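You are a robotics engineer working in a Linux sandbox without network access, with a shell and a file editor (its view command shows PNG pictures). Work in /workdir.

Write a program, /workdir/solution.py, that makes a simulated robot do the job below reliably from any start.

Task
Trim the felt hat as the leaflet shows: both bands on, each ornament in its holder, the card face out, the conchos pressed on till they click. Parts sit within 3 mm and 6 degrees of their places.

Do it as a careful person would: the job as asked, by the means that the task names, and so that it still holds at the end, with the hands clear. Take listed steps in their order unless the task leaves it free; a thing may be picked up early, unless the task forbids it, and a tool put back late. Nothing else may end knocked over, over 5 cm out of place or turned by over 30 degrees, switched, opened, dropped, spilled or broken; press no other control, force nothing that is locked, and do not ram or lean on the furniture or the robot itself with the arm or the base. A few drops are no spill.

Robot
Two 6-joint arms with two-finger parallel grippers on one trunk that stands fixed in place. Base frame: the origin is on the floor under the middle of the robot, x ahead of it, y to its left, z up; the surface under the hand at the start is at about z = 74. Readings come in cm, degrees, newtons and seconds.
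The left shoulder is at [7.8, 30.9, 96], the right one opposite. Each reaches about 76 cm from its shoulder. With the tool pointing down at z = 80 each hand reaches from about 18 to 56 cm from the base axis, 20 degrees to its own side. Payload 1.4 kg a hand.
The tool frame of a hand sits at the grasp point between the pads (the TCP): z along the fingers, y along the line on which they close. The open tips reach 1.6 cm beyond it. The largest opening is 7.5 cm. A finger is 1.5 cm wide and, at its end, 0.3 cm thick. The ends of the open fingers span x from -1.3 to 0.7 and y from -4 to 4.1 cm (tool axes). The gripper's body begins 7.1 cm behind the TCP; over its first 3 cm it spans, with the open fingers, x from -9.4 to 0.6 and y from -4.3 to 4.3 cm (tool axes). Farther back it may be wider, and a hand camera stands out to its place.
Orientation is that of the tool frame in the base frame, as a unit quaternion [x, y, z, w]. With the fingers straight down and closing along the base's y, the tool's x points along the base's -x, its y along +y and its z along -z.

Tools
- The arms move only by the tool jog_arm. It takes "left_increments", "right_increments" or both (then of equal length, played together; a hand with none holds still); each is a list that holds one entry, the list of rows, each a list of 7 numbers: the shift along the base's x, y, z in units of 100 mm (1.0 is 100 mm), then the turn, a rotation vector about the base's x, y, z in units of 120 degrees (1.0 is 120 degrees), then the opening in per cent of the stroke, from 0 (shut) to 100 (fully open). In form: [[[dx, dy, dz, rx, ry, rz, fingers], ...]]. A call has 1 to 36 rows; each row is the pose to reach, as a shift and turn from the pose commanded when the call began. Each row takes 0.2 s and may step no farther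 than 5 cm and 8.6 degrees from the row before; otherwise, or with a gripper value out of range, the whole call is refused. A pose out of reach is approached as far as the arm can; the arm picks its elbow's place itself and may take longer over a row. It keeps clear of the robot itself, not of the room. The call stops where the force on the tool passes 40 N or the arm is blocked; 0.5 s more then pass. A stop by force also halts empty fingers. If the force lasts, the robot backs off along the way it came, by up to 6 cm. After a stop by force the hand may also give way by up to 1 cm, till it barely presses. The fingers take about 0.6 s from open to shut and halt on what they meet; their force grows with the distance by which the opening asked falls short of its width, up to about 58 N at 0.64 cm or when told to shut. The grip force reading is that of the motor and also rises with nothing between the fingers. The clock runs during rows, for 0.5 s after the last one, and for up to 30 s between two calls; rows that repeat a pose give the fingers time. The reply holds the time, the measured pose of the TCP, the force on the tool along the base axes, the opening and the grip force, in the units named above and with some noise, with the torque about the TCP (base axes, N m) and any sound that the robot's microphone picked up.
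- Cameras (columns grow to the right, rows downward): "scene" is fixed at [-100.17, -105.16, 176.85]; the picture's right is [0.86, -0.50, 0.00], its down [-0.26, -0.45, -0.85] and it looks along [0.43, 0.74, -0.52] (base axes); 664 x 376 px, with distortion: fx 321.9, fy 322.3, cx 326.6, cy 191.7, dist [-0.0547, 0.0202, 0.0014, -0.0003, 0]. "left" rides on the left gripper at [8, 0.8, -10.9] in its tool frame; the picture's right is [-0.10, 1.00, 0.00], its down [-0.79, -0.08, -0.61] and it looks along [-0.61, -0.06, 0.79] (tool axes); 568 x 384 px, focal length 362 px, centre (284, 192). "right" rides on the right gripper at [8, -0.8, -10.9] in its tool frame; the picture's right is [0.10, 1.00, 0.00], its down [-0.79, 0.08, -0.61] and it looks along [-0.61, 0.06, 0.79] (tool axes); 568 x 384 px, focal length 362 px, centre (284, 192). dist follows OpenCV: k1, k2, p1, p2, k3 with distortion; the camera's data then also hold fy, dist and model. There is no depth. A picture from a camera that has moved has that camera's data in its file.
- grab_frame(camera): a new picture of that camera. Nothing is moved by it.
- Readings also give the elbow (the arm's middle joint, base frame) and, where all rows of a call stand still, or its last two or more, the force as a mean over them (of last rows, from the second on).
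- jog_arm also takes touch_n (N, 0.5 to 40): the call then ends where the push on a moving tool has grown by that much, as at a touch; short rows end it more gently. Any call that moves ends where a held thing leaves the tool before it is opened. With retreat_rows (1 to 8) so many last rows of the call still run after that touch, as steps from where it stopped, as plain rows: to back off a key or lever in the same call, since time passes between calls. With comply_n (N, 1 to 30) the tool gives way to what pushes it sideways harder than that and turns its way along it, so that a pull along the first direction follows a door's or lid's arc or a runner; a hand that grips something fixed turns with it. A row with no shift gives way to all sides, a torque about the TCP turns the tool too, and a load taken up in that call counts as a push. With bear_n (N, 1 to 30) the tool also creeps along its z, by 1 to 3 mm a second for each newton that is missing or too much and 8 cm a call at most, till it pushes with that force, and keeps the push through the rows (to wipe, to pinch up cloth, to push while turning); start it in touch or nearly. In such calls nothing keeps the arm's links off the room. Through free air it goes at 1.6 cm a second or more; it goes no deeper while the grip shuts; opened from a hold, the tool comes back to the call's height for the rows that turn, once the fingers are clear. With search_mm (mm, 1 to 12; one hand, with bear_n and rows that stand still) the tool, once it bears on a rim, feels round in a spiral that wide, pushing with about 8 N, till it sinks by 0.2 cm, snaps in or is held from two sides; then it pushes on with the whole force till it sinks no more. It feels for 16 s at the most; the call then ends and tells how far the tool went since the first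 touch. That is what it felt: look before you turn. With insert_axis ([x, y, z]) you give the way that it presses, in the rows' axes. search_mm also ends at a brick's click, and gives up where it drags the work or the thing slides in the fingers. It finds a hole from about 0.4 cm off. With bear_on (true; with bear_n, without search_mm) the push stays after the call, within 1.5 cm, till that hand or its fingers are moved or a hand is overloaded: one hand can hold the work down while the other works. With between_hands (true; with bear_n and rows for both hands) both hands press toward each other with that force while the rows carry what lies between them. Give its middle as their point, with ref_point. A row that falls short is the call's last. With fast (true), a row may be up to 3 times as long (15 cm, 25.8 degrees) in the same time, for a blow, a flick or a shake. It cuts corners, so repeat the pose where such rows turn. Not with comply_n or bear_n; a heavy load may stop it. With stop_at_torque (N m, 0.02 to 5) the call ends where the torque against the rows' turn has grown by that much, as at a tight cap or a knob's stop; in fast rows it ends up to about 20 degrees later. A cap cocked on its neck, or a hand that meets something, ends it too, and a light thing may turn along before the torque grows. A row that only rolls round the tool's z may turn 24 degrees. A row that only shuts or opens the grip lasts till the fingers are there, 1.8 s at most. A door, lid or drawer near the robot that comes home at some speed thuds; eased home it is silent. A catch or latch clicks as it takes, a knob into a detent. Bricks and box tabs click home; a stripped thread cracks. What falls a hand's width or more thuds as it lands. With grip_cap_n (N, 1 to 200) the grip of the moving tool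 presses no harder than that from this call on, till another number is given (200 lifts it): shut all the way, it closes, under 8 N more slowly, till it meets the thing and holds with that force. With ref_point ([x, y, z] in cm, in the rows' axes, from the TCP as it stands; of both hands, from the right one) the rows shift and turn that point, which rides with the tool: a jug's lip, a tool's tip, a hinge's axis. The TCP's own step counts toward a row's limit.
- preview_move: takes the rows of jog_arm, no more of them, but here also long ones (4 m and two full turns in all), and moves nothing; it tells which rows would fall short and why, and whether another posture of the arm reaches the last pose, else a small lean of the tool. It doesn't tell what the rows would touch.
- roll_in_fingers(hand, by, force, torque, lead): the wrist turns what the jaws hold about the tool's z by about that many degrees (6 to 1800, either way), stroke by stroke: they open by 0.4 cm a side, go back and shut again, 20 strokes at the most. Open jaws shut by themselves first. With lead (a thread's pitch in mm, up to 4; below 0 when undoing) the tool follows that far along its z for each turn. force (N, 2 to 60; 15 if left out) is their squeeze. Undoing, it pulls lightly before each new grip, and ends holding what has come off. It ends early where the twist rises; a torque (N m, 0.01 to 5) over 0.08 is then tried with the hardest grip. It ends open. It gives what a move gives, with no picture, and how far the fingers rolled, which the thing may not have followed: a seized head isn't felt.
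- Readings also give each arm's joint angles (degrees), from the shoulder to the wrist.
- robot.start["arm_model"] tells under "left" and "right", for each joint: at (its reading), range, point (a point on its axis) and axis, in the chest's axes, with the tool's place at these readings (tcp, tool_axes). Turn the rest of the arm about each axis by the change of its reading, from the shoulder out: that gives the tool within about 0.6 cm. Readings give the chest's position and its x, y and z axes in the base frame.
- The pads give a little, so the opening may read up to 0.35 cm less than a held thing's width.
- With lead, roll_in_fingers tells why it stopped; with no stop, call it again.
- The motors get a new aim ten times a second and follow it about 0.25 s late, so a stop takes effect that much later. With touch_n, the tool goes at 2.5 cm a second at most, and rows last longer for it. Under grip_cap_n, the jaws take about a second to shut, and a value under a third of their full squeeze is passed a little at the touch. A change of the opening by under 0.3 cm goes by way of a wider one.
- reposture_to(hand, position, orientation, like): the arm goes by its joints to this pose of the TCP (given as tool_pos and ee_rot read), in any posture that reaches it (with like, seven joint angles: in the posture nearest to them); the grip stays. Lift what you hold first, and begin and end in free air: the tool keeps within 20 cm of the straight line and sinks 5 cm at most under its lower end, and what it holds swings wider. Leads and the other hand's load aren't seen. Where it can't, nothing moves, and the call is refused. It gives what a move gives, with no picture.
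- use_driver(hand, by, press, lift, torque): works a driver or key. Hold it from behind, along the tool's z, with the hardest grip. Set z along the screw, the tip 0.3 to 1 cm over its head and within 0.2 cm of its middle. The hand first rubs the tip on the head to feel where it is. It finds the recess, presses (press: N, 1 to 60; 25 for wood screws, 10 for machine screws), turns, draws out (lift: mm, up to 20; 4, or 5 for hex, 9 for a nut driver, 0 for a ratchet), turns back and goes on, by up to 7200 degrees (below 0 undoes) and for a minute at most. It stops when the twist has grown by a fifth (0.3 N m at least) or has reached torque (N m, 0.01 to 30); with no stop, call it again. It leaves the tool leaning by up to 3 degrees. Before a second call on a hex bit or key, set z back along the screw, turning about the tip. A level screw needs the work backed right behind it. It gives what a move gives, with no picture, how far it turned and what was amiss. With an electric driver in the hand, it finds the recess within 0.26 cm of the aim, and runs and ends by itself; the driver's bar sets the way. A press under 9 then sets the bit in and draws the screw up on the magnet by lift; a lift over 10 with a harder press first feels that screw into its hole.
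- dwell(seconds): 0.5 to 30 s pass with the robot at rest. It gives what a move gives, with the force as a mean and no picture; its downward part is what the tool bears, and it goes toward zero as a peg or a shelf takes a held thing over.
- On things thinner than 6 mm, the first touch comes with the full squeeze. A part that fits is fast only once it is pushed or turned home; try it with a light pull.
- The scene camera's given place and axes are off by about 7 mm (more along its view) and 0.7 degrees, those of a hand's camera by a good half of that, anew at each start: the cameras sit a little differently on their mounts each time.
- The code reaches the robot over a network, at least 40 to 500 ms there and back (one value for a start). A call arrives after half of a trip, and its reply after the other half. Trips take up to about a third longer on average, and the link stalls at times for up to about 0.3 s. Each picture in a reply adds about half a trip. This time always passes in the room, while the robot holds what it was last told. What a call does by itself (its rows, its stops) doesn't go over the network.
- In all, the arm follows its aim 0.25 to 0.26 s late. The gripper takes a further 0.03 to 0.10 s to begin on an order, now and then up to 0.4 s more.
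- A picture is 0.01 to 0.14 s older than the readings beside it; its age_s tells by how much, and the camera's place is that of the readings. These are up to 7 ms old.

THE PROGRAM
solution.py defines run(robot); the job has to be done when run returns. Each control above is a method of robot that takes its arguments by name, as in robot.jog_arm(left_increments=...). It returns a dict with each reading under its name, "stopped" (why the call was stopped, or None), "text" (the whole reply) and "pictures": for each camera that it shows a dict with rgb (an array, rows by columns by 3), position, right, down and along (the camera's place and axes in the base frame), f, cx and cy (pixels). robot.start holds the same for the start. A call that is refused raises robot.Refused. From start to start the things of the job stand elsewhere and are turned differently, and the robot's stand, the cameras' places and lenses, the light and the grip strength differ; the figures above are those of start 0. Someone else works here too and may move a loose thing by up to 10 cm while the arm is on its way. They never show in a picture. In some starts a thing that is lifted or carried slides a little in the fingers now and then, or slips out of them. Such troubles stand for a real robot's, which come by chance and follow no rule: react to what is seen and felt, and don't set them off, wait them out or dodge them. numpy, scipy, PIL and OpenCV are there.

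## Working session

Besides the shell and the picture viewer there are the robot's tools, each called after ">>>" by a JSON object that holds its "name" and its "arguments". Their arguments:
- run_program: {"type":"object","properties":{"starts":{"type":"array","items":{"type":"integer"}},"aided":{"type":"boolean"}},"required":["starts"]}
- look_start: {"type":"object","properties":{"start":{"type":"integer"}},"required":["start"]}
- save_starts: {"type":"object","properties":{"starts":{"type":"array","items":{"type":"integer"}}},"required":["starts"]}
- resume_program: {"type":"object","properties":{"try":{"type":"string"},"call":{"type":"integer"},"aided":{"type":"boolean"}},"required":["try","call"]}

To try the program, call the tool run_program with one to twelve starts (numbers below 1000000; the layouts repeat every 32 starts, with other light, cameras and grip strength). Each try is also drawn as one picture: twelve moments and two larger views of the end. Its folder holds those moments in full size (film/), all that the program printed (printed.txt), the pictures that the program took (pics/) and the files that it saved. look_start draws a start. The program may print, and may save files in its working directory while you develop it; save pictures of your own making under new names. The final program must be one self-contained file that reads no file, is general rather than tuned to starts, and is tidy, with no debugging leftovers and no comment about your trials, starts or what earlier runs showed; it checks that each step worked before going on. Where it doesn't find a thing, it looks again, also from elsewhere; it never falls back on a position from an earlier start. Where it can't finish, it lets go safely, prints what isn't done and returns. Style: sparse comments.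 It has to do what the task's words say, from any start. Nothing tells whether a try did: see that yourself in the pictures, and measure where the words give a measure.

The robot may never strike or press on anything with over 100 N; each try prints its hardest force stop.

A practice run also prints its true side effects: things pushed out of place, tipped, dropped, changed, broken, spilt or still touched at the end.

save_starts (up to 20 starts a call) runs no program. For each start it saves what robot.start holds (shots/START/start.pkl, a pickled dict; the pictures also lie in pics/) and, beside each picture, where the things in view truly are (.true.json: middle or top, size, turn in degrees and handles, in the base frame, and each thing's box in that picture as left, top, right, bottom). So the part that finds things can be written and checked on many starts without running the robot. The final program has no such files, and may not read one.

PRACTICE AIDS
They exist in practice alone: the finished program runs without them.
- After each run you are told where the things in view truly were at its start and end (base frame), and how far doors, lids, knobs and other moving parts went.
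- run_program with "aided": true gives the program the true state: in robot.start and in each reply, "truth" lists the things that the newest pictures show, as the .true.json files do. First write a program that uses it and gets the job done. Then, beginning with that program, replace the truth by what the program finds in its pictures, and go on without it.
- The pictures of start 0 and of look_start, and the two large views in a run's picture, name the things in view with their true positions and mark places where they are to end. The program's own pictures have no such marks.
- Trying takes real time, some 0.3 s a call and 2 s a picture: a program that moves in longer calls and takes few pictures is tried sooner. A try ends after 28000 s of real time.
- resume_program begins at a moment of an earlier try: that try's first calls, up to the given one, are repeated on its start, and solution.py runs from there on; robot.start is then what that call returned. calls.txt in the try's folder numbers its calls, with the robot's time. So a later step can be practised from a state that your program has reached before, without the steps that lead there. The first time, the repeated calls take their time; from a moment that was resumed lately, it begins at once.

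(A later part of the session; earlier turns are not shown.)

>>> {"name": "resume_program", "arguments": {"try": "011_start7", "call": 108, "aided": true}}

```text
start 7: the program ran to its end; ended at 297 s after 162 calls; force stops 0; side effects: trim card is still touched; picture: runs/021_start7/film.png
truly, at the start (base frame, cm): western felt hat middle [38.0, -7.4, 79.6], turned -90.0 degrees; leather hat band middle [28.8, 22.6, 76.2], turned -90.0 degrees; turquoise bead hat band middle [28.7, -40.0, 76.0], turned -94.0 degrees; barred pheasant feather middle [44.1, 25.8, 82.6], turned -90.0 degrees; teal feather middle [44.4, 14.2, 82.0], turned -90.0 degrees; red feather middle [44.2, 31.6, 81.4], turned -90.0 degrees; dried button flower middle [44.2, 20.0, 80.3], turned -90.0 degrees; star hat pick middle [44.4, -49.6, 78.7], turned -94.0 degrees; heart hat pick middle [45.3, -38.1, 78.5], turned -94.0 degrees; daisy hat pick middle [44.8, -43.8, 78.6], turned -94.0 degrees; small playing card middle [45.4, -32.4, 77.8], turned -94.0 degrees; silver concho middle [35.9, 44.2, 74.5], turned 46.0 degrees; silver concho middle [25.9, 39.5, 74.5], turned 126.0 degrees; hat pick board middle [33.2, -40.3, 75.5], turned -94.0 degrees; feather board middle [32.5, 23.0, 75.9], turned -90.0 degrees
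truly, at the end (base frame, cm): western felt hat middle [38.1, -7.7, 79.6], turned -90.0 degrees; leather hat band middle [37.7, -7.7, 75.9], turned -93.0 degrees; turquoise bead hat band middle [38.2, -7.7, 77.7], turned -93.0 degrees; barred pheasant feather middle [44.1, 25.8, 82.6], turned -90.0 degrees; teal feather middle [44.4, 14.2, 82.0], turned -90.0 degrees; red feather middle [44.2, 31.6, 81.4], turned -90.0 degrees; dried button flower middle [44.2, 20.0, 80.3], turned -90.0 degrees; small playing card middle [28.7, -8.2, 79.6], turned -96.0 degrees; silver concho middle [35.9, 44.2, 74.5], turned 46.0 degrees; silver concho middle [48.2, 34.2, 75.0], turned 83.0 degrees; silver concho middle [25.9, 39.5, 74.5], turned 126.0 degrees; feather board middle [32.5, 23.0, 75.9], turned -90.0 degrees; hat pick board middle [33.2, -40.3, 75.5], turned -94.0 degrees; hat trimming leaflet middle [66.6, -11.2, 87.3], turned -86.0 degrees
57  0.95 -0.13] [ 0.78 -9.52  4.7 ] -3.0 1 76.2
[83 230s] thread card hat 23/29 leather 27/31 card 15/20 [ 0.49 -0.38  0.39  0.39  0.34  0.36] [ 1.09 -9.81  5.  ] -2.0 2 76.5
[89 236s] peck card (-0.15, 0) [-0.06 -0.13  0.01  0.69  0.94 -0.13] [ 0.78 -9.52  4.7 ] -3.0 1 76.2
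[94 239s] thread card hat 24/32 leather 24/29 card 16/20 [ 0.64 -0.28  0.55  0.96  0.04 -0.42] [ 1.39 -9.69  5.2 ] -3.0 2 76.7
[100 245s] peck card (0, 0.12) [-0.15 -0.09  0.03  1.24  1.2  -0.47] [ 0.78 -9.52  4.7 ] -3.0 2 76.2
[104 248s] thread card hat 24/31 leather 21/28 card 19/20 [ 0.7  -0.34  0.43  1.32 -0.06 -0.3 ] [ 1.39 -9.79  5.1 ] -3.0 2 76.5
[110 253s] peck card (0, -0.12) [-0.07 -0.07 -0.03  0.55  0.42 -0.09] [ 0.77 -9.42  4.7 ] -3.0 2 76.1
[114 256s] thread card hat 24/30 leather 23/29 card 19/20 [ 0.93 -0.34  0.55  0.56 -0.81 -0.1 ] [ 1.59 -9.78  5.2 ] -3.0 3 76.6
[120 262s] peck card (0.3, 0) [ 0.23 -0.03 -0.05  0.42  0.39 -0.29] [ 1.07 -9.41  4.7 ] -3.0 2 76.1
[123 263s] thread card hat 25/30 leather 26/30 card 18/20 [ 0.47 -0.3   0.48  0.38  0.18  0.07] [ 1.19 -9.7   5.1 ] -3.0 2 76.6
[129 269s] peck card (-0.3, 0) [-0.15 -0.04 -0.04  0.34  1.22 -0.33] [ 0.77 -9.42  4.7 ] -3.0 1 76.1
[134 272s] thread card hat 24/30 leather 24/32 card 18/20 [ 0.58 -0.33  0.46  0.31 -0.07 -0.31] [ 1.29 -9.7   5.1 ] -3.0 2 76.6
[140 278s] peck card (0, 0) [-0.02 -0.07 -0.02  0.54  0.84 -0.05] [ 0.87 -9.42  4.7 ] -3.0 1 76.1
[145 282s] thread card hat 23/29 leather 26/30 card 18/20 [ 0.82 -0.26  0.49  0.62 -0.5  -0.48] [ 1.49 -9.68  5.2 ] -4.0 3 76.6
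[151 288s] peck card (0.15, 0) [ 0.16 -0.05 -0.06  0.61  0.63 -0.38] [ 0.97 -9.41  4.7 ] -3.0 2 76.1
[155 290s] thread card hat 25/31 leather 24/27 card 18/20 [ 0.56 -0.27  0.56  0.66  0.03 -0.48] [ 1.28 -9.6   5.3 ] -4.0 2 76.7
[161 296s] peck card (-0.15, 0) [ 0.07 -0.01 -0.04  0.58  0.81 -0.6 ] [ 0.87 -9.42  4.7 ] -4.0 1 76.1
Traceback (most recent call last):
  File "solution.py", line 1106, in dev_main
    try: body(SPY[0])
         ~~~~^^^^^^^^
  File "solution.py", line 1134, in body
    job.fit_ornament('card'); R.view(carry(sc['card'],(0,0,3)),(35,55,15),50,25,['card']); trace('check','card',gap(inv(SEATS['card'][1])@sc.value['card'],np.eye(4)))
    ~~~~~~~~~~~~~~~~^^^^^^^^
  File "solution.py", line 1019, in fit_ornament
    self.thread(arm, name)
    ~~~~~~~~~~~^^^^^^^^^^^
  File "solution.py", line 1063, in thread
    raise Failed(f'the {name} does not go into its holder')
<run_path>.Failed: the card does not go into its holder
```

```bash
cd /workdir && cut -c1-170 runs/021_start7/printed.txt | head -42
```

```text
[43 196s] thread card hat 21/29 leather 0/33 card 12/20 [ 1.63 -0.16  2.5   0.67 -0.2  -0.45] [ 2.34 -9.51  7.1 ] -1.0 2 78.6
[47 200s] thread card hat 23/30 leather 27/32 card 11/20 [ 0.89 -0.2   1.49 -0.19  1.    0.56] [ 1.74 -9.55  6.1 ] 0.0 1 77.6
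[51 203s] thread card hat 26/30 leather 25/32 card 15/20 [ 0.64 -0.17  0.58  0.3  -0.01  0.11] [ 1.43 -9.47  5.2 ] -1.0 1 76.7
[57 209s] peck card (0, 0) [-0.06 -0.04  0.05  0.21  1.16  0.08] [ 0.93 -9.41  4.7 ] -1.0 1 76.2
[61 212s] thread card hat 23/29 leather 27/31 card 15/20 [ 0.7  -0.24  0.54  0.54 -0.22 -0.  ] [ 1.28 -9.6   5.2 ] -2.0 2 76.6
[67 217s] peck card (0, 0) [-0.08 -0.06  0.01  0.51  0.72 -0.21] [ 0.67 -9.43  4.7 ] -3.0 1 76.2
[72 221s] thread card hat 25/29 leather 24/30 card 16/20 [ 0.73 -0.33  0.46  0.75 -0.53  0.31] [ 1.39 -9.79  5.1 ] -2.0 2 76.6
[78 227s] peck card (0.15, 0) [ 0.06 -0.05  0.04  0.57  0.95 -0.13] [ 0.78 -9.52  4.7 ] -3.0 1 76.2
[83 230s] thread card hat 23/29 leather 27/31 card 15/20 [ 0.49 -0.38  0.39  0.39  0.34  0.36] [ 1.09 -9.81  5.  ] -2.0 2 76.5
[89 236s] peck card (-0.15, 0) [-0.06 -0.13  0.01  0.69  0.94 -0.13] [ 0.78 -9.52  4.7 ] -3.0 1 76.2
[94 239s] thread card hat 24/32 leather 24/29 card 16/20 [ 0.64 -0.28  0.55  0.96  0.04 -0.42] [ 1.39 -9.69  5.2 ] -3.0 2 76.7
[100 245s] peck card (0, 0.12) [-0.15 -0.09  0.03  1.24  1.2  -0.47] [ 0.78 -9.52  4.7 ] -3.0 2 76.2
[104 248s] thread card hat 24/31 leather 21/28 card 19/20 [ 0.7  -0.34  0.43  1.32 -0.06 -0.3 ] [ 1.39 -9.79  5.1 ] -3.0 2 76.5
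[110 253s] peck card (0, -0.12) [-0.07 -0.07 -0.03  0.55  0.42 -0.09] [ 0.77 -9.42  4.7 ] -3.0 2 76.1
[114 256s] thread card hat 24/30 leather 23/29 card 19/20 [ 0.93 -0.34  0.55  0.56 -0.81 -0.1 ] [ 1.59 -9.78  5.2 ] -3.0 3 76.6
[120 262s] peck card (0.3, 0) [ 0.23 -0.03 -0.05  0.42  0.39 -0.29] [ 1.07 -9.41  4.7 ] -3.0 2 76.1
[123 263s] thread card hat 25/30 leather 26/30 card 18/20 [ 0.47 -0.3   0.48  0.38  0.18  0.07] [ 1.19 -9.7   5.1 ] -3.0 2 76.6
[129 269s] peck card (-0.3, 0) [-0.15 -0.04 -0.04  0.34  1.22 -0.33] [ 0.77 -9.42  4.7 ] -3.0 1 76.1
[134 272s] thread card hat 24/30 leather 24/32 card 18/20 [ 0.58 -0.33  0.46  0.31 -0.07 -0.31] [ 1.29 -9.7   5.1 ] -3.0 2 76.6
[140 278s] peck card (0, 0) [-0.02 -0.07 -0.02  0.54  0.84 -0.05] [ 0.87 -9.42  4.7 ] -3.0 1 76.1
[145 282s] thread card hat 23/29 leather 26/30 card 18/20 [ 0.82 -0.26  0.49  0.62 -0.5  -0.48] [ 1.49 -9.68  5.2 ] -4.0 3 76.6
[151 288s] peck card (0.15, 0) [ 0.16 -0.05 -0.06  0.61  0.63 -0.38] [ 0.97 -9.41  4.7 ] -3.0 2 76.1
[155 290s] thread card hat 25/31 leather 24/27 card 18/20 [ 0.56 -0.27  0.56  0.66  0.03 -0.48] [ 1.28 -9.6   5.3 ] -4.0 2 76.7
[161 296s] peck card (-0.15, 0) [ 0.07 -0.01 -0.04  0.58  0.81 -0.6 ] [ 0.87 -9.42  4.7 ] -4.0 1 76.1
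Traceback (most recent call last):
  File "solution.py", line 1106, in dev_main
    try: body(SPY[0])
         ~~~~^^^^^^^^
  File "solution.py", line 1134, in body
    job.fit_ornament('card'); R.view(carry(sc['card'],(0,0,3)),(35,55,15),50,25,['card']); trace('check','card',gap(inv(SEATS['card'][1])@sc.value['card'],np.eye(4)))
    ~~~~~~~~~~~~~~~~^^^^^^^^
  File "solution.py", line 1019, in fit_ornament
    self.thread(arm, name)
    ~~~~~~~~~~~^^^^^^^^^^^
  File "solution.py", line 1063, in thread
    raise Failed(f'the {name} does not go into its holder')
<run_path>.Failed: the card does not go into its holder
```

```bash
cd /workdir; ls; ls dev dev/src; wc -l dev/src/*.py dev/harness.py
```

```text
dev
pics
runs
sheet.py
shots
solution.py
start0
tmp
dev:
b1.py
ba.py
batch.py
c1.py
cal.py
e1.py
e10.py
e2.py
e3.py
e4.py
e5.py
e6.py
e7.py
e8.py
e9.py
ed.py
em.py
f1.py
f2.py
harness.py
hist.py
j1.py
j2.py
j3.py
j4.py
j5.py
j6.py
j7.py
j8.py
k.py
k1.py
leaf.py
lib0.py
load.py
ov.py
r1.py
r2.py
r3.py
src
src_old
t1.py
t2.py
t3.py
t4.py
t5.py
t6.py
t7.py
v1.py
v2.py
v3.py
v4.py

dev/src:
10_geom.py
20_models.py
25_shapes.py
30_vision.py
35_scene.py
40_motion.py
50_job.py
  122 dev/src/10_geom.py
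  172 dev/src/20_models.py
   98 dev/src/25_shapes.py
   84 dev/src/30_vision.py
  249 dev/src/35_scene.py
  206 dev/src/40_motion.py
  137 dev/src/50_job.py
   62 dev/harness.py
 1130 total
```

```bash
cd /workdir; cat dev/src/10_geom.py dev/src/20_models.py dev/src/25_shapes.py
```

```text
"""Trim the felt hat: both bands, the card, three conchos, three picks, the feathers and the flower.

Lengths are in cm and angles in degrees. Each thing has an edge model. One Kalman filter fits these
to the hand cameras' pictures, and with them the arms' joint offsets and the cameras' mounts.
"""
import itertools

import cv2
import numpy as np
from scipy.spatial.transform import Rotation

TABLE = 74.0
HANDS = ('left', 'right')
DOWN = np.diag([-1.0, 1, -1, 1])


# ---------------------------------------------------------------- frames

def shift(x=0.0, y=0.0, z=0.0):
    T = np.eye(4)
    T[:3, 3] = x, y, z
    return T


def turn(axis, angle):
    i, j = {'x': (1, 2), 'y': (2, 0), 'z': (0, 1)}[axis]
    c, s = np.cos(np.radians(angle)), np.sin(np.radians(angle))
    T = np.eye(4)
    T[i, i], T[i, j], T[j, i], T[j, j] = c, -s, s, c
    return T


def frame(R, p):
    T = shift(*p)
    T[:3, :3] = R
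    return T


def screw(d):
    return frame(cv2.Rodrigues(np.radians(d[3:]))[0], d[:3])


def gap(A, B):
    """Shift and rotation vector from pose B to pose A, in the axes that both are given in."""
    return np.r_[A[:3, 3] - B[:3, 3], Rotation.from_matrix(A[:3, :3] @ B[:3, :3].T).as_rotvec(degrees=True)]


def moved(T, d):
    return shift(*(T[:3, 3] + d[:3])) @ screw(np.r_[0, 0, 0, d[3:]]) @ frame(T[:3, :3], (0, 0, 0))


def inv(T):
    return frame(T[:3, :3].T, -T[:3, :3].T @ T[:3, 3])


def carry(T, P):
    return np.asarray(P) @ T[:3, :3].T + T[:3, 3]


def unit(v):
    return v / (np.linalg.norm(v, axis=-1, keepdims=True) + 1e-12)


def heading(T):
    return np.degrees(np.arctan2(T[1, 0], T[0, 0]))


def wrap(angle):
    return (angle + 180) % 360 - 180


def flat(x, y, z, yaw):
    return shift(x, y, z) @ turn('z', yaw)


def aim(p, yaw=0.0, pitch=0.0):
    """A tool pose pointing down; its camera looks along yaw, and pitch lifts the fingers that way."""
    return flat(*p, yaw) @ turn('y', -pitch) @ DOWN


# ---------------------------------------------------------------- arm

BASE = {'left': np.array([6.0, 30, 96]), 'right': np.array([6.0, -30, 96])}
UPPER, FORE, BEND, WRIST = 26.4, np.hypot(24.5, 6), np.degrees(np.arctan2(6, 24.5)), 7.4
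HAND = np.array([4.4, 0, 16.63])
LOWEST = np.array([-140, -88, 22, -88, -88, -118])
HIGHEST = np.array([140, 118, 172, 88, 88, 118])


def links(hand, q):
    """Frames of the shoulder, the elbow, the two wrist joints and the tool."""
    shoulder = flat(*BASE[hand], q[0]) @ shift(x=2) @ turn('y', q[1])
    elbow = shoulder @ shift(z=UPPER) @ turn('y', q[2])
    wrist = elbow @ turn('y', -BEND) @ shift(z=FORE) @ turn('y', BEND + q[3])
    palm = wrist @ shift(z=WRIST) @ turn('y', -180) @ turn('x', q[4]) @ turn('z', q[5]) @ DOWN
    return shoulder, elbow, wrist, palm, palm @ shift(*HAND)


def forward(hand, q):
    return links(hand, q)[-1]


def inverse(hand, T):
    palm = T[:3, 3] - T[:3, :3] @ HAND - BASE[hand]
    swing = np.degrees(np.arctan2(palm[1], palm[0]))
    R = (turn('z', -swing) @ T @ DOWN)[:3, :3]
    pitch, roll, spin = np.degrees([np.arctan2(R[0, 2], R[2, 2]), np.arcsin(np.clip(-R[1, 2], -1, 1)),
                                    np.arctan2(R[1, 0], R[1, 1])])
    x = np.hypot(*palm[:2]) - 2 + WRIST * np.sin(np.radians(pitch))
    z = palm[2] + WRIST * np.cos(np.radians(pitch))
    cosine = (x * x + z * z - UPPER ** 2 - FORE ** 2) / (2 * UPPER * FORE)
    if abs(cosine) > 1:
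        return None
    bend = np.arccos(cosine)
    lift = np.degrees(np.arctan2(x, z) - np.arctan2(FORE * np.sin(bend), UPPER + FORE * np.cos(bend)))
    fold = np.degrees(bend) + BEND
    return np.array([swing, lift, fold, pitch + 180 - lift - fold, roll, spin])


def slack(q):
    return -99 if q is None else min((q - LOWEST).min(), (HIGHEST - q).min())


# ---------------------------------------------------------------- edge models

COLOUR = dict(table=(150, 108, 75), felt=(105, 95, 100), wood=(220, 180, 120), shade=(120, 85, 35),
              hat=(205, 180, 130), binding=(180, 138, 95), stud=(130, 90, 15), rim=(150, 95, 70),
              leather=(50, 24, 15), bore=(50, 28, 5), brass=(200, 160, 60), tube=(150, 90, 20),
              bead=(50, 180, 170), silver=(130, 115, 105), finger=(30, 30, 30), paper=(235, 230, 222),
              quill=(215, 205, 185), red=(165, 30, 30), teal=(25, 105, 100), pheasant=(120, 65, 25),
              stalk=(65, 65, 20), flower=(215, 180, 30), star=(160, 105, 20), heart=(195, 80, 120),
              daisy=(60, 110, 175), ground=(np.nan,) * 3)
UP = np.array([0.0, 0, 1])
TUBES = {'pheasant': (-10.49, -2.84, -17.7), 'teal': (-8.86, -5.66, -12.6), 'red': (-6.41, -7.77, -8.3),
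         'flower': (-3.52, -9.06, -4), 'star': (6.18, -7.92, 7.4), 'heart': (9.02, -5.47, 12.7),
         'daisy': (10.66, -2.29, 18.4)}
STUDS = np.array([(12.92, -4.44), (13.83, 0), (12.92, 4.44)])


def edge(P, T, left, right, facing=(0, 0, 0), also=(0, 0, 0), radius=0, weight=1):
    """Rows of point, tangent, left and right colour, two normals that must face the camera, a rod's radius, weight."""
    parts = np.broadcast_arrays(*map(np.atleast_2d, (P, unit(np.array(T, float)), COLOUR[left], COLOUR[right], facing, also)))
    return np.c_[np.hstack(parts), np.tile((radius, weight), (len(parts[0]), 1))]


def oval(a, b, z, n, x=0, y=0):
    t = (np.arange(n) + 0.5) * 2 * np.pi / n
    return np.c_[x + a * np.cos(t), y + b * np.sin(t), z + 0 * t], unit(np.c_[-a * np.sin(t), b * np.cos(t), 0 * t])


def line(points, n):
    points = np.array(points, float)
    steps = np.diff(points, axis=0)
    along = ((np.arange(n) + 0.5) / n)[:, None, None]
    return (points[:-1] + along * steps).reshape(-1, 3), unit(np.tile(steps, (n, 1)))


def sided(P, T, left, right, side):
    """A level edge that shows only from its right (1) or its left (-1)."""
    return edge(P, T, left, right, side * np.cross(T, UP))


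def rod(P, T, radius, colour, ground='ground'):
    return np.vstack([edge(P, sign * np.array(T), colour, ground, radius=radius) for sign in (1, -1)])


def ball(centre, radius, colour, n, lower_half=False):
    T = oval(1, 1, 0, n)[1]
    if lower_half:
        return edge(centre, T, colour, 'ground', 0.25 * np.cross(T, UP), radius=radius)
    return rod(centre, unit(T + np.outer(np.arange(n) % 2, UP)), radius, colour)


def crease(P, a, b, colour):
    """Where two faces with the normals a and b meet; it is an outline if just one of them shows."""
    return np.vstack([edge(P, np.cross(m, n), colour, 'ground', 30 * np.array(m), -30 * np.array(n)) for m, n in ((a, b), (b, a))])


def upright(outline):
    return [(x, 0, z) for x, z in outline]


def plate(outline, half, colour, n):
    P, T = line(upright(outline), n)
    return np.vstack([crease(P + (0, side * half, 0), (0, side, 0), np.cross(T, (0, -1, 0)), colour) for side in (1, -1)])


def stem(top):
    """Stems mirror their ground or lie in shade, so their edges may have any contrast."""
    return np.r_[rod(*line([(0, 0, 0.5), (0, 0, top)], 10), 0.19, 'ground'), rod((0, 0, 0.25), UP, 0.15, 'ground'),
                 ball((0, 0, 0.1), 0.1, 'ground', 16, True)]


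def board_edges(top):
    return np.r_[
        edge(*line([(-11.72, 9, 0.86), (-11.72, -14.25, 0.86), (11.72, -14.25, 0.86), (11.72, 9, 0.86)], 20), 'felt', 'wood'),
        sided(*line([(-12.5, 9, 0.8), (-12.5, -15, 0.8), (12.5, -15, 0.8), (12.5, 9, 0.8)], 20), 'wood', 'table', -1),
        sided(*line([(10.7, 10.56, 0.86), (-10.7, 10.56, 0.86)], 20), 'felt', 'shade', -1),
        sided(*line([(10.7, 10.56, top), (-10.7, 10.56, top)], 10), 'shade', 'wood', -1),
        edge(*line([(10.7, 13.01, top), (-10.7, 13.01, top)], 20), 'wood', 'table', (0, -1, -0.5))]


def curl(y):
    y = np.minimum(np.abs(y) / 14.41, 1)
    return 0.46 + 0.12 * y ** 2 + 1.15 * y ** 4 + 0.11 * y ** 8


def hat_edges(a=15.97, b=14.41, c=0.07, d=0.26, z=-0.25):
    P = oval(a, b, 0, 100)[0]
    P[:, 2] = curl(P[:, 1])
    T = np.roll(P, -1, 0) - np.roll(P, 1, 0)
    studs = [edge(*oval(0.56, 0.56, 0.56, 10, x, y), 'stud', 'hat') for x, y in STUDS]
    return np.vstack([edge(P, T, 'hat', 'binding', weight=0.2), *studs,
                      edge(P[::2] * (1 + c / a, 1 + d / b, 1) + (0, 0, z), T[::2], 'binding', 'table', radius=0.1, weight=0.2)])


def leather_edges(c=0.6, by=9.28, bz=2.45, fy=9.78, fz=1.62, lz=0.18, w=2.27, tr=0.5, tb=0.22, br=0.34, tz=2.82):
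    rows = [sided(*oval(9.52, 8.16, 2.87, 70), 'leather', 'rim', -1),
            sided(*oval(9.52, 8.16, 2.87, 50), 'ground', 'rim', 1),
            sided(*oval(9.9, 8.54, 2.87, 50), 'rim', 'ground', -1),
            sided(*oval(9.82, 8.46, 0, 40), 'ground', 'leather', -1),
            sided(*line([(c - w, -8.75, bz), (c - w, -by, bz)], 2), 'rim', 'leather', 1),
            sided(*line([(c + w, -by, bz), (c + w, -8.75, bz)], 2), 'rim', 'leather', 1),
            sided(*line([(c - 2.1, -by, bz), (c + 2.1, -by, bz)], 6), 'rim', 'leather', 1),
            sided(*line([(c - 2.1, -fy, fz), (c + 2.1, -fy, fz)], 6), 'rim', 'leather', 1),
            sided(*line([(c - 2.1, -fy, lz), (c + 2.1, -fy, lz)], 6), 'leather', 'ground', 1)]
    for side in (1, -1):
        rows += [crease(line([(c + w * side, -fy, 0.3), (c + w * side, -fy, 1.5)], 3)[0], (0, -1, 0), (side, 0, 0), 'leather'),
                 crease(line([(c + w * side, -fy, lz), (c + w * side, -9.1, lz)], 3)[0], (0, 0, -1), (side, 0, 0), 'leather')]
    for x, y, _ in TUBES.values():
        P, T = oval(tr, tr, tb, 8, x, y)
        rows += [edge(*oval(br, br, tz, 10, x, y), 'bore', 'brass'), edge(P, T, 'tube', 'ground', 0.3 * np.cross(T, UP)),
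                 rod(*line([(x, y, 0.3), (x, y, 2.5)], 4), tr, 'tube')]
    return np.vstack(rows)


def bead_edges(r=0.34, a=9.97, b=8.59, e=0.035):
    t = np.radians(np.arange(0, 360, 5))
    t += e * np.sin(2 * t)
    P, T = np.c_[a * np.cos(t), b * np.sin(t), 0 * t], unit(np.c_[-a * np.sin(t), b * np.cos(t), 0 * t])
    silver = np.arange(72) % 6 == 0
    joints = [edge(P[silver] + 0.42 * side * T[silver] + 0.1 * across * np.cross(T[silver], UP), side * np.cross(T[silver], UP), 'bead', 'silver')
              for side in (1, -1) for across in (1, -1)]
    return np.vstack([rod(P[~silver], T[~silver], r, 'bead'), *joints])


def feather_edges(colour, length):
    t, width = (0.04, 0.1, 0.2, 0.35, 0.5, 0.65, 0.8, 0.92, 1), (0.55, 0.8, 1.05, 1.22, 1.24, 1.12, 0.85, 0.5, 0.1)
    half = np.c_[width, 3.7 + (length - 3.7) * np.array(t)]
    vane = plate(np.r_[half, half[::-1] * (-1, 1)], 0.06, colour, 2)
    shaft = rod(*line([(0, 0, 4.2), (0, 0, length)], 14), 0.09, 'quill', colour)
    shafts = [np.c_[shaft[:, :12], np.tile((0, 0.6 * side, 0), (len(shaft), 1)), shaft[:, 15:]] for side in (1, -1)]
    return np.r_[vane, *shafts, stem(3.7)]


def rosette(points, outer, inner):
    k = np.arange(2 * points + 1)
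    r, t = np.where(k % 2, inner, outer), k * np.pi / points
    return np.c_[-r * np.sin(t), 6.65 + r * np.cos(t)]


def heart():
    half = np.array([(0, 5.6), (0.45, 6.05), (0.9, 6.55), (1.03, 7), (0.85, 7.35), (0.5, 7.42), (0.15, 7.2)])
    return np.r_[half, half[::-1] * (-1, 1)]


def card_edges():
    rows = [plate([(-1.9, 0), (1.9, 0), (1.9, 6), (-1.9, 6), (-1.9, 0)], 0.05, 'ground', 8)]
    rows += [crease([(1.9 * side, 0, 0)] * 3, (0, 0, -1), (side, 0, 0), 'paper') for side in (1, -1)]
    for x, z, w, h, n in ((0, 3, 1.03, 1.4, 5), (-1.35, 5.42, 0.2, 0.28, 1)):
        P, T = line(upright([(x, z - h), (x + w, z), (x, z + h), (x - w, z), (x, z - h)]), n)
        rows.append(edge(P - (0, 0.05, 0), T, 'red', 'paper', (0, -0.6, 0)))
    return np.vstack(rows)


def concho_edges(r=1.2, h=0.6, s=0.55, z=0.85):
    return np.r_[edge(*oval(s, s, z, 20), 'bead', 'silver', UP), sided(*oval(r, r, h, 24), 'ground', 'ground', -1),
                 sided(*oval(r, r, 0, 24), 'ground', 'ground', 1)]


def leaflet_edges():
    return edge(*line([(-21, -2, 21), (-21, -9.6, 0.1), (21, -9.6, 0.1), (21, -2, 21)], 30), 'paper', 'ground', (0, -1, 0.3))


def finger_edges(opening):
    outline = [(0.79, 0.16, 1.16), (0.81, 0.62, -1.5), (0.84, 2.06, -5)]
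    back = [(-3.48, 0, -2.5), (-0.39, -0.15, 0.96), (0.79, -0.11, 1.16)]
    rows = []
    for side in (1, -1):
        for points, n in ((outline, 10), ([back[2], outline[0]], 3), (back, 6))[:3 if opening > 5 else 2]:
            points = (np.array(points) + (0, opening / 2, 0)) * (1, side, 1)
            rows.append(edge(*line(points[::-side], n), 'finger', 'felt'))
    return np.vstack(rows)


# ---------------------------------------------------------------- solids, as signed distances

def box(P, low, high):
    d = np.maximum(np.subtract(low, P), P - high)
    return np.linalg.norm(np.maximum(d, 0), axis=-1) + np.minimum(d.max(-1), 0)


def off_oval(P, a, b):
    x, y = P[..., 0] + 1e-6, P[..., 1]
    r = np.hypot(x / a, y / b)
    return (r - 1) * r / np.hypot(x / a ** 2, y / b ** 2)


def slab(side, P, low, high):
    up = np.maximum(low - P[..., 2], P[..., 2] - high)
    return np.hypot(np.maximum(side, 0), np.maximum(up, 0)) + np.minimum(np.maximum(side, up), 0)


def hat_solid(P):
    taper = np.interp(P[..., 2], (0.5, 9, 10, 10.7, 11.2), (0, 0.9, 1.05, 1.4, 2))
    return np.minimum(slab(off_oval(P, 16.1, 14.7), P, 0, curl(P[..., 1])), slab(off_oval(P, 9.7, 8.35) + taper, P, 0, 11.2))


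def board_solid(top):
    return lambda P: np.minimum(box(P, (-12.5, -15, 0), (12.5, 15, 0.85)), box(P, (-11.7, 10.55, 0), (11.7, 13, top)))


def leather_solid(P):
    tubes = np.min([np.hypot(P[..., 0] - x, P[..., 1] - y) for x, y, _ in TUBES.values()], 0) - 0.55
    wall = np.abs(off_oval(P, 10.01, 8.65) + 0.105 * np.clip(P[..., 2], 0, 3)) - 0.19
    return np.minimum(slab(np.minimum(wall, tubes), P, 0, 2.8), box(P, (-1.67, -9.78, 0.2), (2.87, -8.6, 2.3)))


def bead_solid(P):
    return np.hypot(off_oval(P, 9.97, 8.61), P[..., 2]) - 0.4


def ornament_solid(neck, width, depth, length):
    return lambda P: np.minimum(box(P, (-width, -depth, neck), (width, depth, length)),
                                slab(np.hypot(P[..., 0], P[..., 1]) - 0.08, P, 0, neck))


def concho_solid(P):
    return slab(np.hypot(P[..., 0], P[..., 1]) - 1.2, P, 0, 0.8)


def leaflet_solid(P):
    lean = (np.abs(P[..., 1]) - 9.7) * 0.94 + P[..., 2] * 0.34
    return np.maximum(np.maximum(lean, np.abs(P[..., 0]) - 21), P[..., 2] - 26.5)


def robot_solid(P):
    return box(P, (-30, -40, 0), (14, 40, 90))


class Kind:
    """A thing's edges, its solid, balls that stand for it while it is carried, and the edge points that prove it."""

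    def __init__(self, edges, solid, points=((0, 0, 0),), radius=0.2, enough=40):
        self.edges, self.solid, self.enough = edges, solid, enough
        self.balls = np.c_[points, np.full(len(points), radius)]
        self.middle = (edges[:, :3].min(0) + edges[:, :3].max(0)) / 2
        self.extent = np.linalg.norm(edges[:, :3] - self.middle, axis=1).max() + 1.5


def ornament(edges, neck, width, depth, length):
    points = [(x, 0, z) for z in np.arange(0.2, length, 0.9) for x in ((0,) if z < neck else (0.2 - width, 0, width - 0.2))]
    kind = Kind(np.vstack(edges), ornament_solid(neck, width, depth, length), points, enough=14)
    kind.width, kind.depth, kind.length = width, depth, length
    return kind


FEATHERS = {'red': 13.2, 'teal': 14.3, 'pheasant': 15.6}
PICKS = {'star': rosette(5, 1.17, 0.62), 'heart': heart(), 'daisy': rosette(8, 1.08, 0.85)}
CONCHOS = ('concho 1', 'concho 2', 'concho 3')
KINDS = {
    'hat': Kind(hat_edges(), hat_solid),
    'leather band': Kind(leather_edges(), leather_solid,
                         np.r_[oval(10, 8.65, 0.2, 24)[0], [(1.03 * x, 1.03 * y, 0.4) for x, y, _ in TUBES.values()]]),
    'bead band': Kind(bead_edges(), bead_solid, oval(9.97, 8.61, 0, 24)[0], 0.4),
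    'feather board': Kind(board_edges(3.82), board_solid(3.8)),
    'pick board': Kind(board_edges(3.02), board_solid(3.0)),
    'leaflet': Kind(leaflet_edges(), leaflet_solid, enough=25),
    'card': ornament([card_edges()], 0, 1.9, 0.05, 6),
    'flower': ornament([ball((0, 0, 10), 1.08, 'flower', 10), stem(8.8)], 9, 1.05, 1.05, 11),
    **{name: ornament([feather_edges(name, length)], 4.2, 1.2, 0.1, length) for name, length in FEATHERS.items()},
    **{name: ornament([plate(outline, 0.28, name, 2), stem(5.5)], 5.7, 1.05, 0.3, outline[:, 1].max())
       for name, outline in PICKS.items()},
    **{name: Kind(concho_edges(), concho_solid, oval(0.8, 0.8, 0.4, 6)[0], 0.4, 10)
       for name in CONCHOS}}
RACKS = {'red': ('feather board', -8.7), 'pheasant': ('feather board', -2.9), 'flower': ('feather board', 2.9),
         'teal': ('feather board', 8.7), 'card': ('pick board', -8.7), 'heart': ('pick board', -2.9),
         'daisy': ('pick board', 2.9), 'star': ('pick board', 8.7)}
SEATS = {'leather band': ('hat', shift(z=0.47)), 'bead band': ('hat', shift(z=3.72)),
         'card': ('leather band', shift(0.6, -9.45, 0.25)),
         **{name: ('leather band', flat(x, y, 0.25, yaw)) for name, (x, y, yaw) in TUBES.items()}}
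```

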